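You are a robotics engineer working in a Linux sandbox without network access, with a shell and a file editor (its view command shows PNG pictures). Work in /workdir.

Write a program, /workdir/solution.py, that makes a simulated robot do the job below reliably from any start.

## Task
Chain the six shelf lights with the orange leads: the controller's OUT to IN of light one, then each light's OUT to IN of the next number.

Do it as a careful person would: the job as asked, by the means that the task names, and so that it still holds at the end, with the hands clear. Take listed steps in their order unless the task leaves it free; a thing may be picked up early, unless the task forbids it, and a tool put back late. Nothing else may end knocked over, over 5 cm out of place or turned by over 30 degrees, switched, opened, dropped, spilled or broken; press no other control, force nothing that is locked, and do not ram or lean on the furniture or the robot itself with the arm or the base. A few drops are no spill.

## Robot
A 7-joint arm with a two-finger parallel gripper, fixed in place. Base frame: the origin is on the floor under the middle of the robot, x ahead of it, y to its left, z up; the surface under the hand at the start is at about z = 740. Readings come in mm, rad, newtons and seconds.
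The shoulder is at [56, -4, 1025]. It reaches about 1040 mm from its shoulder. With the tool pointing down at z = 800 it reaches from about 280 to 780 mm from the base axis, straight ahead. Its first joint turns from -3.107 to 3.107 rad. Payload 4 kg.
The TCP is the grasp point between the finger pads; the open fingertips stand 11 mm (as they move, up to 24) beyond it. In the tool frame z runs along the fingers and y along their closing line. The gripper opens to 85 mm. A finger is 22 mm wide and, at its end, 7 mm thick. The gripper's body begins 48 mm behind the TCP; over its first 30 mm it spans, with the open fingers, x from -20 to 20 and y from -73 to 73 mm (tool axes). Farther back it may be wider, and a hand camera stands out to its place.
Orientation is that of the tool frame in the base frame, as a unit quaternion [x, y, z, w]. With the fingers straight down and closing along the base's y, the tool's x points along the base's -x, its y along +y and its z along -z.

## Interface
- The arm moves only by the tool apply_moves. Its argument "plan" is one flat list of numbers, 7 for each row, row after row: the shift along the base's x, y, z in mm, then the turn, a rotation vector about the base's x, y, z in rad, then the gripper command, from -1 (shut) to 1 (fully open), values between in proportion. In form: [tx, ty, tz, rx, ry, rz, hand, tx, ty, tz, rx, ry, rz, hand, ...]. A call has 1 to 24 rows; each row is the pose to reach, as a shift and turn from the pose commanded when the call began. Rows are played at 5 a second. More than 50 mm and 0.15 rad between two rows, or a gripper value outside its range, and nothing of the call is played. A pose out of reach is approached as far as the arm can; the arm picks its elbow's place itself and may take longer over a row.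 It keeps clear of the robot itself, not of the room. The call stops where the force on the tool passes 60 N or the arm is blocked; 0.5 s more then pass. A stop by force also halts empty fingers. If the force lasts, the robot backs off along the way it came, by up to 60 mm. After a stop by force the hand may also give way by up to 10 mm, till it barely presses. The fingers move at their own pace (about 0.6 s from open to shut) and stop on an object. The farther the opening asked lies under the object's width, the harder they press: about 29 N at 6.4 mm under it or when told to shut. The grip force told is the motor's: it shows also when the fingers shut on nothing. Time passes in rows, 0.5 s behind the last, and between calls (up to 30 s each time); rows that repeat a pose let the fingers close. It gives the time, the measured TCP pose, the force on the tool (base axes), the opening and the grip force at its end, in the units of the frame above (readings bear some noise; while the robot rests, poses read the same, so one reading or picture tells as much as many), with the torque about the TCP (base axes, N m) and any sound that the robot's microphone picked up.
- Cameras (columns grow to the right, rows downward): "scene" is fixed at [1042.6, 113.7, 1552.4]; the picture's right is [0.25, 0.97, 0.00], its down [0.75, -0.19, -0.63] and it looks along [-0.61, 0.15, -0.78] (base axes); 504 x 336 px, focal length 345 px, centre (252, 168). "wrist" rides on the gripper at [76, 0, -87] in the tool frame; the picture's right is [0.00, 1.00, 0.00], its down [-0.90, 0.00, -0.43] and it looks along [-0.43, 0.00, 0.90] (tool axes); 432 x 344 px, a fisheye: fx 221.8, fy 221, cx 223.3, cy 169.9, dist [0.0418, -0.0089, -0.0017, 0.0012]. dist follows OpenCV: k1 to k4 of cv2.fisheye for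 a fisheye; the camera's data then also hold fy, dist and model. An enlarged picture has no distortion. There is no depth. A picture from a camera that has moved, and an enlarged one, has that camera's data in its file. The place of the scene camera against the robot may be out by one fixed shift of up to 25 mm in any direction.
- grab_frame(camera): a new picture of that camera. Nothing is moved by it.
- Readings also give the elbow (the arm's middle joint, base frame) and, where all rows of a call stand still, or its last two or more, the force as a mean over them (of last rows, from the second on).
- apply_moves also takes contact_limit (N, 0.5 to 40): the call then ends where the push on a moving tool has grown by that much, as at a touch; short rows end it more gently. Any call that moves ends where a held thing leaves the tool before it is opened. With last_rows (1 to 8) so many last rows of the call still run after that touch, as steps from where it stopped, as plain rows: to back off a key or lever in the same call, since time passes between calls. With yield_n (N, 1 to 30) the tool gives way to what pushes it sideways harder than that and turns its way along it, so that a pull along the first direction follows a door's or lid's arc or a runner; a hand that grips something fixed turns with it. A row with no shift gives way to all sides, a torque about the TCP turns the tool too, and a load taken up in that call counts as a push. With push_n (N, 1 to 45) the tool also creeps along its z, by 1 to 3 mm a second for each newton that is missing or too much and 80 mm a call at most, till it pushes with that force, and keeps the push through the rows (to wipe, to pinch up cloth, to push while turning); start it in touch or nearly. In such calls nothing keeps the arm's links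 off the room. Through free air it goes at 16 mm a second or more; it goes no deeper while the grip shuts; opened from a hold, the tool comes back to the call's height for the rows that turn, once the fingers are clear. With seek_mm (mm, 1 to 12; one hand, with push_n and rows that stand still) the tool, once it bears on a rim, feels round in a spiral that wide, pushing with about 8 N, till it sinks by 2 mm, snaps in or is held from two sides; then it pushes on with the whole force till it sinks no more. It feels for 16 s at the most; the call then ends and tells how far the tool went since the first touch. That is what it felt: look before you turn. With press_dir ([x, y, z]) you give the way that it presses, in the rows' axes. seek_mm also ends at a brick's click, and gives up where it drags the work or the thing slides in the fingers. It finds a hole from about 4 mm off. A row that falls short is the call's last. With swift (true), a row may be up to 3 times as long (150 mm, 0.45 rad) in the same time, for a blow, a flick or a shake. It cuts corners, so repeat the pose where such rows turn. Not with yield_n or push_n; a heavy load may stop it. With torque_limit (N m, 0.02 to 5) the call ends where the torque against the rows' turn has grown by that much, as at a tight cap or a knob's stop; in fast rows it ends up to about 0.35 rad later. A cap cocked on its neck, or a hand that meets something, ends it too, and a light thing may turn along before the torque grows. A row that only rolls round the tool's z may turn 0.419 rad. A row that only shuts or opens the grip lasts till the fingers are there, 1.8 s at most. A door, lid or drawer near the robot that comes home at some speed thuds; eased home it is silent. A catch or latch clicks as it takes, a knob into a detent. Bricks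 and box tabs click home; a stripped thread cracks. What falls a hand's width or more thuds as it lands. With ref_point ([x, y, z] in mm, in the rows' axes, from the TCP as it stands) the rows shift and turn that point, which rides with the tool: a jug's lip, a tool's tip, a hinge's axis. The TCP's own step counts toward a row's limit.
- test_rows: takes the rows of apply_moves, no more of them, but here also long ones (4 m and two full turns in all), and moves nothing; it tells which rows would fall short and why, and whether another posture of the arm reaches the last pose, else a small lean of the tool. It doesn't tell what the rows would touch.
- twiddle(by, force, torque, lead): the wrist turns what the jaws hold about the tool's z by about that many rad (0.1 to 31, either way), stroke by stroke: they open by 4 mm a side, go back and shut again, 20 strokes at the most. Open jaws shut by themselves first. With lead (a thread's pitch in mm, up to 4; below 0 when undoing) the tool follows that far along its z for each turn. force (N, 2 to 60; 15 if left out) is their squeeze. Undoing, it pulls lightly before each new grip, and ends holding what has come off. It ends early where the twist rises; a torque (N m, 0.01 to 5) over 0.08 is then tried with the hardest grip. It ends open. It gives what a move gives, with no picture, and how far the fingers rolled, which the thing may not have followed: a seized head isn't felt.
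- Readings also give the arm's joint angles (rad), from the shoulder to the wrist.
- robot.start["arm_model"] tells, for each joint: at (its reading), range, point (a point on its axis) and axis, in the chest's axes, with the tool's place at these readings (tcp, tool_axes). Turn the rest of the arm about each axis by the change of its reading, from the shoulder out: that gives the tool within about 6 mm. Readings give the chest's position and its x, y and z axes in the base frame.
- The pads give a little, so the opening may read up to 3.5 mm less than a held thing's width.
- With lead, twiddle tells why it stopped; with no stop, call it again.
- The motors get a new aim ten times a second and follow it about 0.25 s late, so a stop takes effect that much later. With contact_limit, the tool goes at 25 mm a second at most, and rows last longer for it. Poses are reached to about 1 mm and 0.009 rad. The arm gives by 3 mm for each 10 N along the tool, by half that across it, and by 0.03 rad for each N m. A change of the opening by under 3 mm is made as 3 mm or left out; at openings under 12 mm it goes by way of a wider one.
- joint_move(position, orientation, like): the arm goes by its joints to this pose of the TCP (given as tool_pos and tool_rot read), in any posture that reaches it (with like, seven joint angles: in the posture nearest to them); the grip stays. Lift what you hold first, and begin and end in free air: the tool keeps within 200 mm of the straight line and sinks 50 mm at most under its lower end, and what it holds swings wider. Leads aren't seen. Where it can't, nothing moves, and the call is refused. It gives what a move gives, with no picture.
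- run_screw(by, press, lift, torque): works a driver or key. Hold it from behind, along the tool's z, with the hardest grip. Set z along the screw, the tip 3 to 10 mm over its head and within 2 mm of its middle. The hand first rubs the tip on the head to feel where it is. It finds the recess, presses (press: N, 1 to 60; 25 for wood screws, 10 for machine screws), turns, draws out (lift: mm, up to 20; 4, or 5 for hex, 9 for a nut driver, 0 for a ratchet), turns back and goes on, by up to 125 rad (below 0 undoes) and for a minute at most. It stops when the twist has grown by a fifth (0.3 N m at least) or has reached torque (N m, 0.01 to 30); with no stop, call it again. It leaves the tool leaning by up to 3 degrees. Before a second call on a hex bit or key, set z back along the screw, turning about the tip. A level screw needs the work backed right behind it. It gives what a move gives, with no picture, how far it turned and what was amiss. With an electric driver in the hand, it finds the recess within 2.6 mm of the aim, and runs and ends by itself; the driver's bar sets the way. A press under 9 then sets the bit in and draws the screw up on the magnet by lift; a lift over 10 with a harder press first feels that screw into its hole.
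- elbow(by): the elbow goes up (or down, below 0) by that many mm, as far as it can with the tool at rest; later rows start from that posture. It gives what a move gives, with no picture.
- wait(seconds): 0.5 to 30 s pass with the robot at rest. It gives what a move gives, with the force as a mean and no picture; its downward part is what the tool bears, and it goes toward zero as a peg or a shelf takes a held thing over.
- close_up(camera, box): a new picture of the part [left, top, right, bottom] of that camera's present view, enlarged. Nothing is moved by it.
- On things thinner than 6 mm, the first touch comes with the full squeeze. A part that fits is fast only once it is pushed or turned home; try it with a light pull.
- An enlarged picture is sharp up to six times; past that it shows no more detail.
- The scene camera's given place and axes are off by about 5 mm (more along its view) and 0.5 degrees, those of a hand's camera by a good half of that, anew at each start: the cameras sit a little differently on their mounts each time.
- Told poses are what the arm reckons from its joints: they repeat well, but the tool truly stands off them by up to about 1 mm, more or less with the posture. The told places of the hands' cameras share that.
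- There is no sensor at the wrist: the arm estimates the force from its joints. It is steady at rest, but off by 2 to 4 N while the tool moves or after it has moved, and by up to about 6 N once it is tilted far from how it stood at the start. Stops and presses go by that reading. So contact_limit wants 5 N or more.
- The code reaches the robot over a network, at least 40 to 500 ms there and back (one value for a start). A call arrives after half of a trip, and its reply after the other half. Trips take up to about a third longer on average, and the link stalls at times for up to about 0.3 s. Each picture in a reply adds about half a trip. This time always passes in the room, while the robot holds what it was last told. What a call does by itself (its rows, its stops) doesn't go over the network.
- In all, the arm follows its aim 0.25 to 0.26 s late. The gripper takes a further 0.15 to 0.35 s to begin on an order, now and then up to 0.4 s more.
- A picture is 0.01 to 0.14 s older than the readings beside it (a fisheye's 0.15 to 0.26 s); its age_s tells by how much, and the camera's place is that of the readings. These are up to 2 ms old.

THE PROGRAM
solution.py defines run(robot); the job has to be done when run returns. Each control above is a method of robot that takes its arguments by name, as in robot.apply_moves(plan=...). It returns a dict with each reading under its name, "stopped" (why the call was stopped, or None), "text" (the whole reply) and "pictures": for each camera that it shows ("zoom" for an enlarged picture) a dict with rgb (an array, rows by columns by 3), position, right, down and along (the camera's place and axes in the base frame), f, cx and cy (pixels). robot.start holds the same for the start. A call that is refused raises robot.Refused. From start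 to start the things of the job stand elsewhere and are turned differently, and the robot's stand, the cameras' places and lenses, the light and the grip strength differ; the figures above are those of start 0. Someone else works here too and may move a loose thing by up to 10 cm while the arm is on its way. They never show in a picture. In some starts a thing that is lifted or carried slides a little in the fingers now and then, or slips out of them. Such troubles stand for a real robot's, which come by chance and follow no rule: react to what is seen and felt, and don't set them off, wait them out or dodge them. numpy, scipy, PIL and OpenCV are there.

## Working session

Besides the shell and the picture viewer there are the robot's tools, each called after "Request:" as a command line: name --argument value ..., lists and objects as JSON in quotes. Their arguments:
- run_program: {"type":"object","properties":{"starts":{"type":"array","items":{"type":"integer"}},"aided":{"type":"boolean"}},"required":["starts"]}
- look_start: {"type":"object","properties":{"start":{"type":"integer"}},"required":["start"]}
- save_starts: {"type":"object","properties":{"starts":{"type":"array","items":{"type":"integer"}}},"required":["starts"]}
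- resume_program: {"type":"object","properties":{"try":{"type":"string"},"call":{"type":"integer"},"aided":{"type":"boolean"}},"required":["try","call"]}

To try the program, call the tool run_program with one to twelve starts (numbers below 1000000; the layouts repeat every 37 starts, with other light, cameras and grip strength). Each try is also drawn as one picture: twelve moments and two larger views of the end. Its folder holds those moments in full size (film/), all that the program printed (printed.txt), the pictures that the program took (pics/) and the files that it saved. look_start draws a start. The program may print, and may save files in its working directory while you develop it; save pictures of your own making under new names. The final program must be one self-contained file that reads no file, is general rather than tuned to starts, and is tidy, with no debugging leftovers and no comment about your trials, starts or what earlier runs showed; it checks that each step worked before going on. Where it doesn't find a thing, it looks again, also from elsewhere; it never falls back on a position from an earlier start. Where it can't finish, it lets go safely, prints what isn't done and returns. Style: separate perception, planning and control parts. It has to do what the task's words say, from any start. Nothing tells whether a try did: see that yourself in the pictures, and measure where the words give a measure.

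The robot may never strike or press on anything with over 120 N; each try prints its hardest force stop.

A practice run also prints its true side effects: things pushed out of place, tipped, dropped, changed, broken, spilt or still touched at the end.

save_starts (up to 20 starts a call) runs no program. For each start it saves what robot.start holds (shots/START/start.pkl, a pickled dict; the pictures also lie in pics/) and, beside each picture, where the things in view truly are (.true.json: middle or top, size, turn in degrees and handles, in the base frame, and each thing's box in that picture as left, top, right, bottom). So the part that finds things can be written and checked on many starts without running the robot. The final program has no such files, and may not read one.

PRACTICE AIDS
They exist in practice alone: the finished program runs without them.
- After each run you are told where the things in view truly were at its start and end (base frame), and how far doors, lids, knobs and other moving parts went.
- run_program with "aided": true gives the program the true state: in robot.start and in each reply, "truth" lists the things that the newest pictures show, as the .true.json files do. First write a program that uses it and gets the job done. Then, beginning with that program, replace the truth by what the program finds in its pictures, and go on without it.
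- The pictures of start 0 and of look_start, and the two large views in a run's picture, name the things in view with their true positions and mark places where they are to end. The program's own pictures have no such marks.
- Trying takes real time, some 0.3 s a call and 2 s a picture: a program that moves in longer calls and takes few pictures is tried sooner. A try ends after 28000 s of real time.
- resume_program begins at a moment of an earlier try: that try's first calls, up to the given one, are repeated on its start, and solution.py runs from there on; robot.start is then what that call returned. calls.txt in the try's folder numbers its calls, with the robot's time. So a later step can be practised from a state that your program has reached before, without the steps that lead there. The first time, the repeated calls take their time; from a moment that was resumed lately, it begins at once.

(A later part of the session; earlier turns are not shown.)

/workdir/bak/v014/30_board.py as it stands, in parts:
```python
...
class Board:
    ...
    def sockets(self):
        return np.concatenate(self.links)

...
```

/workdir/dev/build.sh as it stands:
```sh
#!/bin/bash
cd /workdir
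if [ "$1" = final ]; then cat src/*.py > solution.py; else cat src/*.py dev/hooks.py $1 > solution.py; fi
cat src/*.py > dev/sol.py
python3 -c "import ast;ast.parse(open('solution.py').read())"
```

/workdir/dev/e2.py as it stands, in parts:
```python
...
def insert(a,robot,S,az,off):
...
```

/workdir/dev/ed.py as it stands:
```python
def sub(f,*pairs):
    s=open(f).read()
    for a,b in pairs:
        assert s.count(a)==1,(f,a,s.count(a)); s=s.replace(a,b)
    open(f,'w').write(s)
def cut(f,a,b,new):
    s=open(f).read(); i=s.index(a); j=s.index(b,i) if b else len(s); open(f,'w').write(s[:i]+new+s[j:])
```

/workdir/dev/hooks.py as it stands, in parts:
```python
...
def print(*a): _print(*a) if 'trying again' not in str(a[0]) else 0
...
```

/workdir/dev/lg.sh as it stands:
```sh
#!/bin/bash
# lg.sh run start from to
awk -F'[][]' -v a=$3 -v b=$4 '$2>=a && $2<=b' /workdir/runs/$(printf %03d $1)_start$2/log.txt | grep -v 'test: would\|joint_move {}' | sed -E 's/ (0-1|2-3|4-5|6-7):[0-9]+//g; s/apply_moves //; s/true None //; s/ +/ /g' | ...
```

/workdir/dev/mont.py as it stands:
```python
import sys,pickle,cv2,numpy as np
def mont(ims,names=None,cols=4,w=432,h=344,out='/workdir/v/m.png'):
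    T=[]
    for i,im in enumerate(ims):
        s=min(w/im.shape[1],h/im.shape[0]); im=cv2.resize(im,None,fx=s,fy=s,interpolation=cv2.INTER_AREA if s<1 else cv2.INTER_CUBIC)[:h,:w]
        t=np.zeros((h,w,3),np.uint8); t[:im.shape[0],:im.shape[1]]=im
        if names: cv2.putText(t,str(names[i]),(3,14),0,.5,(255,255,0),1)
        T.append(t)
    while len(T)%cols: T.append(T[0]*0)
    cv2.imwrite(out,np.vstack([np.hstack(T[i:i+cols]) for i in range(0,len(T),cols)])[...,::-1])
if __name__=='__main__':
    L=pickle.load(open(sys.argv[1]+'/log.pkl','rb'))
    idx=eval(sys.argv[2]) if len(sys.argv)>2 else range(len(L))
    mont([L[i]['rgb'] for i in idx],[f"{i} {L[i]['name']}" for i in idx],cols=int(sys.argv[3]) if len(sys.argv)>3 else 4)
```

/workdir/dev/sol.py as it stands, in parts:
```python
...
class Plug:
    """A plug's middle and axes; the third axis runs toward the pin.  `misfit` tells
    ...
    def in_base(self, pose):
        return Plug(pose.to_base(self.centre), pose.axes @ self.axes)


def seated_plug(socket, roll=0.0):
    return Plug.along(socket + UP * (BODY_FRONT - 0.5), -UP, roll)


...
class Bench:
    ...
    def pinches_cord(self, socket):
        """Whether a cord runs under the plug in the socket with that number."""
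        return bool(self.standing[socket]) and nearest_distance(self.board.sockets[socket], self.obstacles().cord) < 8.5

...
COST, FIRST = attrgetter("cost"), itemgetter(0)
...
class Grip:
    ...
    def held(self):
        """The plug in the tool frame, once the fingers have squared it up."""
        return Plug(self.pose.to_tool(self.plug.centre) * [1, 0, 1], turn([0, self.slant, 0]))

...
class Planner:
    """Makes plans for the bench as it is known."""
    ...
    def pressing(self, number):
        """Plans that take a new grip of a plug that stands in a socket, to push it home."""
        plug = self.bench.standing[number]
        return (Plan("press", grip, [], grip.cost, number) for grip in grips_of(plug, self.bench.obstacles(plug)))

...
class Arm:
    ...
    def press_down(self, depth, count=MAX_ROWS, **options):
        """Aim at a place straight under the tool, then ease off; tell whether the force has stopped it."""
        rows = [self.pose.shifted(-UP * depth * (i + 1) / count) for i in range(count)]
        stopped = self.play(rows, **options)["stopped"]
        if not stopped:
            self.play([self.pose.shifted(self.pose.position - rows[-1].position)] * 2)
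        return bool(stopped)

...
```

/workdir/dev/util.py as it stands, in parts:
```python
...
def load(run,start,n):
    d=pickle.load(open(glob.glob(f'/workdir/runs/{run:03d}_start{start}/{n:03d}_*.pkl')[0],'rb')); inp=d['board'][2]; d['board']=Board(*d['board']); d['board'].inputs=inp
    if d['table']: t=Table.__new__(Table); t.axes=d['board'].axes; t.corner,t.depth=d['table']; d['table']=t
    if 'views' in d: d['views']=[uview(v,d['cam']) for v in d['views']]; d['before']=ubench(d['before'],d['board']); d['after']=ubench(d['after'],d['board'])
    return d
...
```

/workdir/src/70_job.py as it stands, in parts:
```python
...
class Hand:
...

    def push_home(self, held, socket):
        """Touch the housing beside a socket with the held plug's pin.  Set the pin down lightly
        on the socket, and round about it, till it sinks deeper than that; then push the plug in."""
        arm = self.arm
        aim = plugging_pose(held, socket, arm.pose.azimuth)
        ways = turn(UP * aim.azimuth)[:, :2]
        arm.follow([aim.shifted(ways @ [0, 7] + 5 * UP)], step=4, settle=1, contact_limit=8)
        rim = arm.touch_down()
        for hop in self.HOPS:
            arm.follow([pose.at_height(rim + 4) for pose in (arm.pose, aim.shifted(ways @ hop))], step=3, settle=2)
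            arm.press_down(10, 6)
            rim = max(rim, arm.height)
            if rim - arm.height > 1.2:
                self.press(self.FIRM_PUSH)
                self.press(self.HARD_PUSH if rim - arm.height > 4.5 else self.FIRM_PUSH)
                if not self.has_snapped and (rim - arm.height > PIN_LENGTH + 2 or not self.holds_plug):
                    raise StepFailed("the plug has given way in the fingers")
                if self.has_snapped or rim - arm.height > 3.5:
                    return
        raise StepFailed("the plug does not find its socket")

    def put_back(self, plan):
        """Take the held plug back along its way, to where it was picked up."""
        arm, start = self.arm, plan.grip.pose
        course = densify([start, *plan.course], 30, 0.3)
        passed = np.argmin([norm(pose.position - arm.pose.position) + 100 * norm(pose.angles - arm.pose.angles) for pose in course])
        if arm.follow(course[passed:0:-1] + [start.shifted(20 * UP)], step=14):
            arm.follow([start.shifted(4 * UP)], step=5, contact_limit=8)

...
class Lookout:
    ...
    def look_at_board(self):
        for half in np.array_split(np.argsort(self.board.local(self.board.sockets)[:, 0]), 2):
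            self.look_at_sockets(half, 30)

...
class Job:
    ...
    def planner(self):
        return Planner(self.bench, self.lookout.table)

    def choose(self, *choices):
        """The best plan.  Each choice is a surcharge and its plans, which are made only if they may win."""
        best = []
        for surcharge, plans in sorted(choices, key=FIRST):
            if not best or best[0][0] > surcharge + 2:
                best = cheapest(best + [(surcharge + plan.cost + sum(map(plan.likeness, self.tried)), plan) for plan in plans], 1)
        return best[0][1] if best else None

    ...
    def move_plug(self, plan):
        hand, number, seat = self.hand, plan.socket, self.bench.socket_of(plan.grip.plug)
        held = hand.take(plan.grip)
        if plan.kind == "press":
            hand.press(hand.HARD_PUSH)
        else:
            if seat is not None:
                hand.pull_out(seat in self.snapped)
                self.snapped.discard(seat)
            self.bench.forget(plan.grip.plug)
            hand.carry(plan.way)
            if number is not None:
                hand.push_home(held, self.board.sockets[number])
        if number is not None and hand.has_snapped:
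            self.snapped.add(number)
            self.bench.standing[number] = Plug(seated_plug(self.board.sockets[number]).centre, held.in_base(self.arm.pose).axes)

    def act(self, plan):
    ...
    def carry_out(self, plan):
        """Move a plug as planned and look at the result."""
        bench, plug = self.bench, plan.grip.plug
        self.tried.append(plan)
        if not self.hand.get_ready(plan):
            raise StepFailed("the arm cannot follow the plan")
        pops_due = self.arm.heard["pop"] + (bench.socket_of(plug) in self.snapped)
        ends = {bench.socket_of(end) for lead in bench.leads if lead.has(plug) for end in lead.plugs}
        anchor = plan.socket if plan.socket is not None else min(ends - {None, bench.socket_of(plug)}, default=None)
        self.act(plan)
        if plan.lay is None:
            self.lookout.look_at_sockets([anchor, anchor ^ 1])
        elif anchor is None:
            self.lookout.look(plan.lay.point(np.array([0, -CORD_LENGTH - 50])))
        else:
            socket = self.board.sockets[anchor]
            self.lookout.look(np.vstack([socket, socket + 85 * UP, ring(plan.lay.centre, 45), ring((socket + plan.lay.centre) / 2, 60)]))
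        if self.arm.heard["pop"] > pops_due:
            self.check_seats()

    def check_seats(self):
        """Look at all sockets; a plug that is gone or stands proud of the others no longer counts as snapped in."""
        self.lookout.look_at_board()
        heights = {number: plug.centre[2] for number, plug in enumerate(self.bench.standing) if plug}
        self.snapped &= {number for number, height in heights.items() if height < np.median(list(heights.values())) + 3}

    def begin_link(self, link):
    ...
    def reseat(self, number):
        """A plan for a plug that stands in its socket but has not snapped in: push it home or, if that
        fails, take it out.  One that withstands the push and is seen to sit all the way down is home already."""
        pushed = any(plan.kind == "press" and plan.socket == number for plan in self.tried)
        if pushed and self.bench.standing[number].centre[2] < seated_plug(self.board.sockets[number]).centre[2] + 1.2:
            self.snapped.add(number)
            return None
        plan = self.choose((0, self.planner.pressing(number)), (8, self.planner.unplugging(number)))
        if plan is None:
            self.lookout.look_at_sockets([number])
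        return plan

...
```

View /workdir/v/m.png

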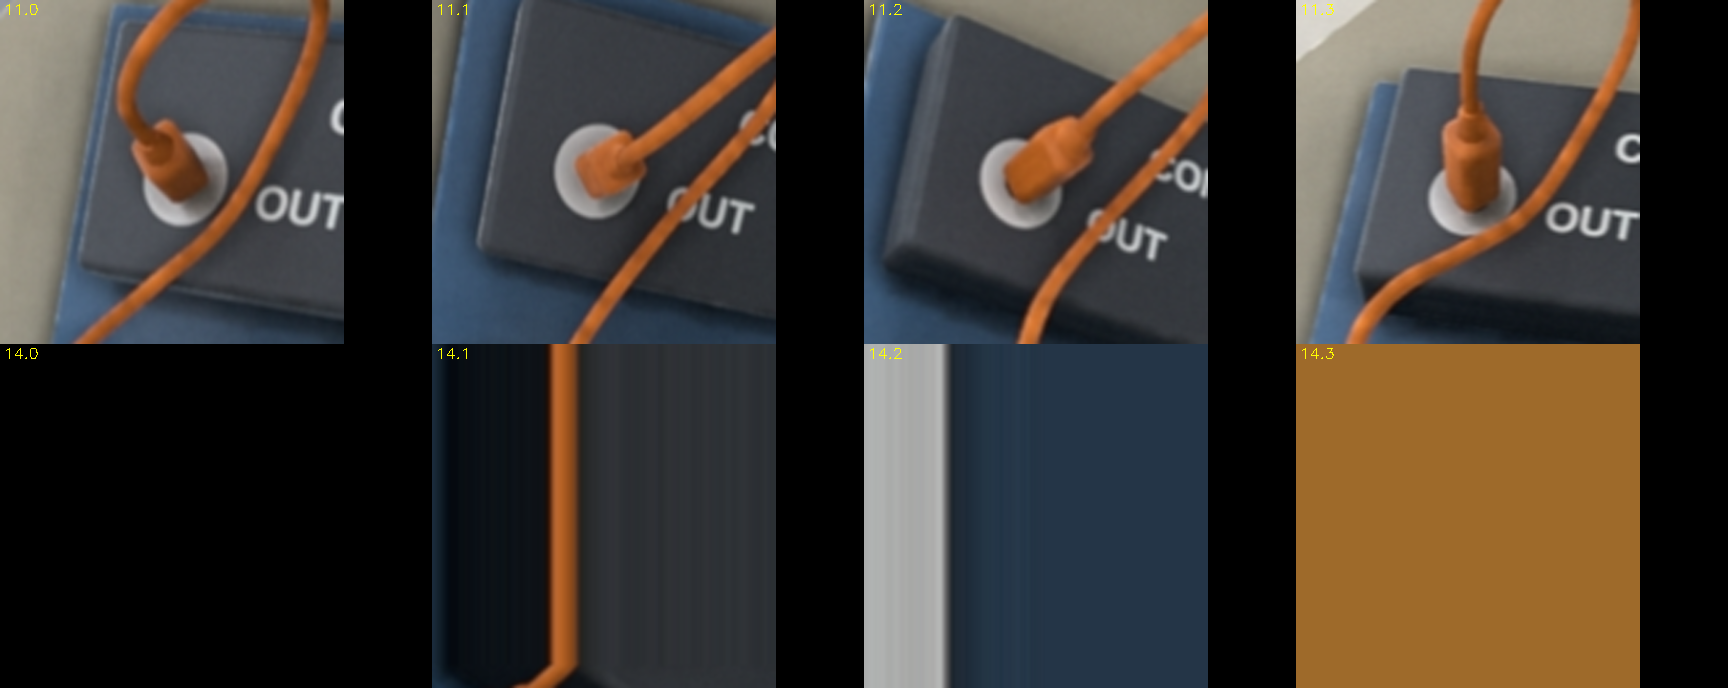

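```bash
cd /workdir && python3 - <<'E'
import sys; sys.path.insert(0,'dev')
from ed import *
sub('src/70_job.py',
('''    def push_home(self, held, socket):''','''    def bed_in(self):
        """End with a gentle push, since the arm backs off after a hard one and may draw the plug up."""
        self.arm.press_down(12, 6)

    def push_home(self, held, socket):'''),
("course[passed:0:-1] + [start","course[1:passed][::-1] + [start"),
('''        if number is not None and hand.has_snapped:
            self.snapped.add(number)
            self.bench.standing[number] = Plug(seated_plug(self.board.sockets[number]).centre, held.in_base(self.arm.pose).axes)
''','''        if number is not None:
            hand.bed_in()
            if hand.has_snapped:
                self.snapped.add(number)
                self.bench.standing[number] = Plug(seated_plug(self.board.sockets[number]).centre, held.in_base(self.arm.pose).axes)
'''),
('''    def check_seats(self):
        """Look at all sockets; a plug that is gone or stands proud of the others no longer counts as snapped in."""
        self.lookout.look_at_board()
        heights = {number: plug.centre[2] for number, plug in enumerate(self.bench.standing) if plug}
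        self.snapped &= {number for number, height in heights.items() if height < np.median(list(heights.values())) + 3}
''','''    def rise_of(self, number):
        """How much higher the plug in a socket stands than one that is home."""
        home = [plug for other, plug in enumerate(self.bench.standing) if plug and other in self.snapped - {number}]
        home.append(seated_plug(self.board.sockets[number]))
        return self.bench.standing[number].centre[2] - np.median([plug.centre[2] for plug in home])

    def check_seats(self):
        """Look at all sockets; a plug that is gone or stands well proud no longer counts as snapped in."""
        self.lookout.look_at_board()
        self.snapped = {number for number in self.snapped if self.bench.standing[number] and self.rise_of(number) < 3.5}

    def firm_up(self):
        """Give one more push to each plug that has snapped in but stands a little proud."""
        for number in sorted(self.snapped):
            if self.bench.standing[number] and self.rise_of(number) > 1.7 and not self.bench.pinches_cord(number):
                plan = self.choose((0, self.planner.pressing(number)))
                if plan and plan.cost < 8:
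                    self.carry_out(plan)
'''),
("        if pushed and self.bench.standing[number].centre[2] < seated_plug(self.board.sockets[number]).centre[2] + 1.2:","        if pushed and self.rise_of(number) < 1.2:"),
('''                    self.check_seats()
            except''','''                    self.check_seats()
                    self.firm_up()
            except'''),
)
E
cat dev/mkresume.py; tail -5 runs/029_start18514/calls.txt | cut -c1-150;  tail -5 runs/029_start18515/calls.txt | cut -c1-150; tail -2 runs/029_start18515/log.txt | cut -c1-100; W=170 N=40 dev/lg.sh 29 18515 560 760
```

```text
# mkresume.py run start n : writes dev/x_resume.py that restores the state of look n
import sys,glob,pickle,base64,zlib
r,s,n=map(int,sys.argv[1:4])
d=pickle.load(open(glob.glob(f'/workdir/runs/{r:03d}_start{s}/{n:03d}_*.pkl')[0],'rb'))
d={k:d[k] for k in('board','cam','scn','table','after')}
d['table']=(d['table'][0],d['table'][1].clip(0,250).astype('uint8'))
open('/workdir/dev/x_resume.py','w').write(f'''
import base64 as _b64, zlib as _zl
_S=_pk.loads(_zl.decompress(_b64.b64decode({base64.b64encode(zlib.compress(pickle.dumps(d)))!r})))
def _fb(s):
    s.board=Board(*_S['board']); s.camera.mount,s.camera.white=_S['cam']; s.scene.mount,s.scene.white=_S['scn']
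    t=s.table=Table.__new__(Table); t.axes=s.board.axes; t.corner,t.depth=_S['table'][0],_S['table'][1].astype(float)
    b=s.bench=Bench(s.board); P=lambda p:p and Plug(*p); d=_S['after']
    b.standing=[P(p) for p in d['standing']]; b.strays=[P(p) for p in d['strays']]; b.leads=[Lead(tuple(map(P,ps)),c,x) for ps,c,x in d['leads']]
    _D['limit']=s.arm.robot.start['time']+600
    return True
Lookout.find_board=_fb
Lookout.map_table=lambda s:None
_ji2=Job.__init__
def _ji3(s,*a): _ji2(s,*a); s.snapped={{i for i,p in enumerate(s.bench.standing) if p}}
Job.__init__=_ji3
''')
543 1207.8 s close_up
544 1208.4 s close_up
545 1212.1 s test_rows
546 1215.6 s apply_moves
547 1216.0 s close_up
724 1360.8 s close_up
725 1361.0 s close_up
726 1364.2 s test_rows
727 1366.4 s apply_moves
728 1366.5 s close_up
[1346] look 49 4 xxxxxxxxxxxx 0-1:21 2-3:16 4-5:17 6-7:14 8-9:24 10-11:24 strays []
[1360] look 50 4 xxxxxxxxxxxx 0-1:21 2-3:16 4-5:16 6-7:14 8-9:25 10-11:25 strays []
[564] down 10 None False [ 1.8 -0.7 -5.8]
[567] {'contact_limit': 24.0} [441.6, 449.5, 811.6] F [-2.4, -2.6, 2.3] gap 12.0 ["stopped in row 12
[567] down 40 24.0 True [-0.1 0. -1.8]
[570] {'contact_limit': 24.0} [441.8, 449.5, 811.5] F [-2.3, -2.1, 1.2] gap 12.0 ["stopped in row 11
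[570] down 40 24.0 True [ 0.2 0. -0.1]
[587] look 20 4 xxxxx....... (-90,-146,8)-4:9 (430,-40,12)-(428,244,12):2 (416,-122,6)-(400,162,12):2 (53,-91,6)-(339,-86,6):1 strays []
[587] plan press 0.11 grip [74 1 56] pitch 85 c 0.11 slant 35 az -59 roll 1 -> 4 az -59 aside [] spot None
[597] aim 21 [ 0.7 -0.7 -0. ] -
[608] {'contact_limit': 40.0} [437.7, 451.7, 808.0] F [-3.2, -2.1, 2.6] gap 12.0 ["stopped in row 19
[608] down 40 40.0 True [-0.2 0.3 -3.9]
[624] look 22 4 xxxxx....... (53,-91,6)-(339,-86,6):8 (-90,-146,8)-4:9 (430,-40,12)-(428,244,12):2 (416,-122,6)-(400,162,12):2 strays []
[624] plan press 0.13 grip [73 1 51] pitch 83 c 0.13 slant -42 az 106 roll 0 -> 4 az 106 aside [] spot None
[637] aim 23 [-2. 0.1 -0. ] -
[647] {'contact_limit': 40.0} [434.8, 449.8, 803.1] F [-3.1, -1.3, 1.2] gap 12.0 ['heard: snap', "stopped in row 17
[647] down 40 40.0 True [ 0. -0.1 -1.8]
[665] look 24 4 xxxxx....... (339,-86,6)-(53,-91,6):9 (430,-40,12)-(428,244,12):2 (416,-122,6)-(400,162,12):2 strays []
[682] look 25 5 xxxxx....... (53,-90,6)-(339,-86,6):2 (-94,-150,8)-4:10 (430,-40,12)-(428,244,12):2 (416,-122,6)-(400,162,12):2 strays []
[682] plan close 9.59 grip [ -94 -150 8] pitch -3 c 5.62 slant -60 az -38 roll 0 -> 5 az 80 aside 0 spot None
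[694] aim 26 [ 1.4 0.7 -0.1] -
[727] held 27 [-0.4 -0. 25.2] -60 gap 12.0
[731] {'contact_limit': 6} [583.7, 401.2, 814.4] F [-2.5, -0.7, 0.8] gap 12.0 ["stopped in row 10
[731] down 14 6 True [-0.2 -0.7 -1.4]
[736] down 10 None False [ 0.2 -0.1 -5.9]
[740] {'contact_limit': 24.0} [590.0, 405.3, 804.8] F [-4.5, 0.6, 3.6] gap 12.0 ['heard: snap', "stopped in row 16
[740] down 40 24.0 True [ 0.4 -0.2 -7.2]
[757] look 28 4 xxxxxx...... (53,-90,6)-(339,-86,6):9 5-4:14 (430,-40,12)-(428,244,12):2 (416,-122,6)-(400,162,12):2 strays []
[757] plan open 7.12 grip [ 53 -90 6] pitch 0 c 0.49 slant 35 az 91 roll 0 -> 6 az 98 aside 1 spot ([225, -98], -153)
```

```bash
cd /workdir && python3 dev/mkresume.py 29 18514 41 && dev/build.sh dev/x_resume.py && echo built
```

```text
built
```

Request:
resume_program --try "029_start18514" --call 544

```text
start 18514: the program ran to its end; ended at 1214 s after 5 calls; force stops 0; side effects: none; picture: runs/030_start18514/film.png
truly, at the start (base frame, mm): orange lead middle [291.0, 515.0, 744.0]; orange plug middle [196.0, 406.0, 746.0], turned -41.0 degrees; orange plug middle [387.0, 624.0, 746.0], turned -41.0 degrees; orange lead middle [335.0, 239.0, 744.0]; orange plug middle [434.0, 133.0, 746.0], turned 43.0 degrees; orange plug middle [237.0, 345.0, 746.0], turned 43.0 degrees; orange lead middle [347.0, 274.0, 744.0]; orange plug middle [449.0, 170.0, 746.0], turned 44.0 degrees; orange plug middle [246.0, 377.0, 746.0], turned 44.0 degrees; orange lead middle [407.0, 302.0, 744.0]; orange plug middle [507.0, 197.0, 746.0], turned 44.0 degrees; orange plug middle [307.0, 407.0, 746.0], turned 44.0 degrees; orange lead middle [717.0, 232.0, 744.0]; orange plug middle [615.0, 129.0, 746.0], turned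 -44.0 degrees; orange plug middle [819.0, 334.0, 746.0], turned -46.0 degrees; orange lead middle [681.0, 142.0, 744.0]
truly, at the end (base frame, mm): orange lead middle [487.0, 561.0, 847.0]; orange plug middle [426.0, 541.0, 789.0], turned 44.0 degrees; orange plug middle [489.0, 591.0, 788.0], turned -17.0 degrees; orange lead middle [453.0, 436.0, 822.0]; orange plug middle [516.0, 448.0, 789.0], turned 51.0 degrees; orange plug middle [451.0, 385.0, 788.0], turned -107.0 degrees; orange lead middle [494.0, 408.0, 824.0]; orange plug middle [411.0, 427.0, 788.0], turned -158.0 degrees; orange plug middle [566.0, 396.0, 788.0], turned -135.0 degrees; orange lead middle [412.0, 517.0, 830.0]; orange plug middle [361.0, 478.0, 788.0], turned -75.0 degrees; orange plug middle [476.0, 489.0, 788.0], turned -128.0 degrees; orange lead middle [604.0, 295.0, 828.0]; orange plug middle [607.0, 354.0, 788.0], turned -142.0 degrees; orange plug middle [542.0, 291.0, 791.0], turned 61.0 degrees; orange lead middle [524.0, 269.0, 842.0]
real 1 sim 0 [] None {} []
```

```bash
cd /workdir && echo 'Job.work=lambda s:(s.check_seats(),_log("rise",[round(s.rise_of(k),1) for k in range(12)]),s.firm_up())' >> dev/x_resume.py && dev/build.sh dev/x_resume.py && echo built
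```

```text
built
```

Request:
resume_program --try "029_start18514" --call 544

```text
start 18514: the program ran to its end; ended at 1296 s after 60 calls; force stops 0; side effects: none; picture: runs/031_start18514/film.png
truly, at the start (base frame, mm): orange lead middle [291.0, 515.0, 744.0]; orange plug middle [196.0, 406.0, 746.0], turned -41.0 degrees; orange plug middle [387.0, 624.0, 746.0], turned -41.0 degrees; orange lead middle [335.0, 239.0, 744.0]; orange plug middle [434.0, 133.0, 746.0], turned 43.0 degrees; orange plug middle [237.0, 345.0, 746.0], turned 43.0 degrees; orange lead middle [347.0, 274.0, 744.0]; orange plug middle [449.0, 170.0, 746.0], turned 44.0 degrees; orange plug middle [246.0, 377.0, 746.0], turned 44.0 degrees; orange lead middle [407.0, 302.0, 744.0]; orange plug middle [507.0, 197.0, 746.0], turned 44.0 degrees; orange plug middle [307.0, 407.0, 746.0], turned 44.0 degrees; orange lead middle [717.0, 232.0, 744.0]; orange plug middle [615.0, 129.0, 746.0], turned -44.0 degrees; orange plug middle [819.0, 334.0, 746.0], turned -46.0 degrees; orange lead middle [681.0, 142.0, 744.0]
truly, at the end (base frame, mm): orange lead middle [487.0, 561.0, 847.0]; orange plug middle [426.0, 541.0, 789.0], turned 44.0 degrees; orange plug middle [489.0, 591.0, 788.0], turned -17.0 degrees; orange lead middle [453.0, 436.0, 822.0]; orange plug middle [516.0, 448.0, 789.0], turned 50.0 degrees; orange plug middle [451.0, 385.0, 788.0], turned -107.0 degrees; orange lead middle [494.0, 408.0, 824.0]; orange plug middle [411.0, 427.0, 788.0], turned -158.0 degrees; orange plug middle [567.0, 396.0, 788.0], turned -135.0 degrees; orange lead middle [412.0, 517.0, 830.0]; orange plug middle [361.0, 478.0, 788.0], turned -75.0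 degrees; orange plug middle [476.0, 489.0, 788.0], turned -128.0 degrees; orange lead middle [603.0, 297.0, 812.0]; orange plug middle [607.0, 354.0, 788.0], turned -142.0 degrees; orange plug middle [542.0, 291.0, 788.0], turned 67.0 degrees; orange lead middle [525.0, 269.0, 842.0]
real 70 sim 1287.9 [] p {} []
```

```bash
cd /workdir && W=200 dev/lg.sh 31 18514 0 2000 | sed 's/np.float64//g'; python3 dev/mkresume.py 29 18515 50 && echo 'Job.work=lambda s:(s.check_seats(),_log("rise",[round(s.rise_of(k),1) for k in range(12)]),s.firm_up())' >> dev/x_resume.py && dev/build.sh dev/x_resume.py && echo built
```

```text
[1223] look 1 4 xxxxxxxxxxxx 8-9:9 10-11:15 strays []
[1241] look 2 4 xxxxxxxxxxxx 8-9:10 10-11:15 strays []
[1241] rise [(0.2), (-0.0), (-0.5), (-0.1), (0.1), (-0.3), (0.1), (0.0), (-0.0), (0.5), (2
[1241] plan press 0.44 grip [260 -1 52] pitch 89 c 0.44 slant 22 az 23 roll 0 -> 10 az 23 aside [] spot None
[1253] aim 3 [ 0. -0.4 -0. ] -
[1265] {'contact_limit': 40.0} [545.4, 298.9, 803.6] F [0.0, 0.8, 3.3] gap 12.1 ["stopped in row 18
[1265] down 40 40.0 True [ 0.4 1.5 -6.2]
[1269] down 12 None False [-0.2 -0.1 0. ]
[1288] look 4 4 xxxxxxxxxxxx 8-9:10 10-11:19 strays []
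built
```

Request:
resume_program --try "029_start18515" --call 725

```text
start 18515: the program ran to its end; ended at 1392 s after 33 calls; force stops 0; side effects: none; picture: runs/032_start18515/film.png
truly, at the start (base frame, mm): orange lead middle [306.0, 576.0, 744.0]; orange plug middle [194.0, 484.0, 746.0], turned -51.0 degrees; orange plug middle [418.0, 668.0, 746.0], turned -51.0 degrees; orange lead middle [312.0, 320.0, 744.0]; orange plug middle [408.0, 212.0, 746.0], turned 41.0 degrees; orange plug middle [217.0, 429.0, 746.0], turned 41.0 degrees; orange lead middle [351.0, 334.0, 744.0]; orange plug middle [452.0, 231.0, 746.0], turned 44.0 degrees; orange plug middle [249.0, 437.0, 746.0], turned 44.0 degrees; orange lead middle [444.0, 306.0, 744.0]; orange plug middle [545.0, 202.0, 746.0], turned 44.0 degrees; orange plug middle [344.0, 410.0, 746.0], turned 44.0 degrees; orange lead middle [670.0, 226.0, 744.0]; orange plug middle [570.0, 121.0, 746.0], turned -44.0 degrees; orange plug middle [770.0, 331.0, 746.0], turned -44.0 degrees; orange lead middle [744.0, 267.0, 744.0]
truly, at the end (base frame, mm): orange lead middle [502.0, 604.0, 818.0]; orange plug middle [504.0, 621.0, 790.0], turned -96.0 degrees; orange plug middle [440.0, 571.0, 788.0], turned -136.0 degrees; orange lead middle [402.0, 502.0, 826.0]; orange plug middle [489.0, 519.0, 789.0], turned 37.0 degrees; orange plug middle [375.0, 510.0, 789.0], turned -102.0 degrees; orange lead middle [484.0, 433.0, 832.0]; orange plug middle [578.0, 424.0, 788.0], turned 38.0 degrees; orange plug middle [424.0, 457.0, 788.0], turned -116.0 degrees; orange lead middle [530.0, 425.0, 829.0]; orange plug middle [464.0, 415.0, 789.0], turned -6.0 degrees; orange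 plug middle [529.0, 477.0, 788.0], turned 52.0 degrees; orange lead middle [549.0, 309.0, 807.0]; orange plug middle [602.0, 268.0, 788.0], turned 33.0 degrees; orange plug middle [513.0, 363.0, 788.0], turned 20.0 degrees; orange lead middle [596.0, 359.0, 808.0]
real 23 sim 1385.8 [] None {} []
```

```bash
cd /workdir && W=400 dev/lg.sh 32 18515 0 2000 | sed 's/np.float64//g'; cat > dev/t53.py <<'E'
from util import *
R=np.load('/tmp/R.npy')
for t in (1.2,1.3,1.4,1.5,1.7): print(t,(R[:,6]>t).sum(),'of',len(R))
d=load(32,18515,2); p=min(Planner(d['after'],d['table']).pressing(0),key=COST,default=None); print(p and p.cost)
E
cd dev; python3 t53.py
```

```text
[1372] look 1 4 xxxxxxxxxxxx 8-9:25 10-11:25 strays []
[1386] look 2 4 xxxxxxxxxxxx 8-9:27 10-11:22 strays []
[1386] rise [(1.3), (-1.1), (-0.9), (-1.2), (-1.2), (1.0), (-0.4), (0.2), (0.2), (0.5), (0.5), (0.6)]
1.2 16 of 288
1.3 13 of 288
1.4 9 of 288
1.5 8 of 288
1.7 4 of 288
0.09154864027462656
```

```bash
cd /workdir && dev/build.sh && cp -r src bak/v033
```

```text
(no output)
```

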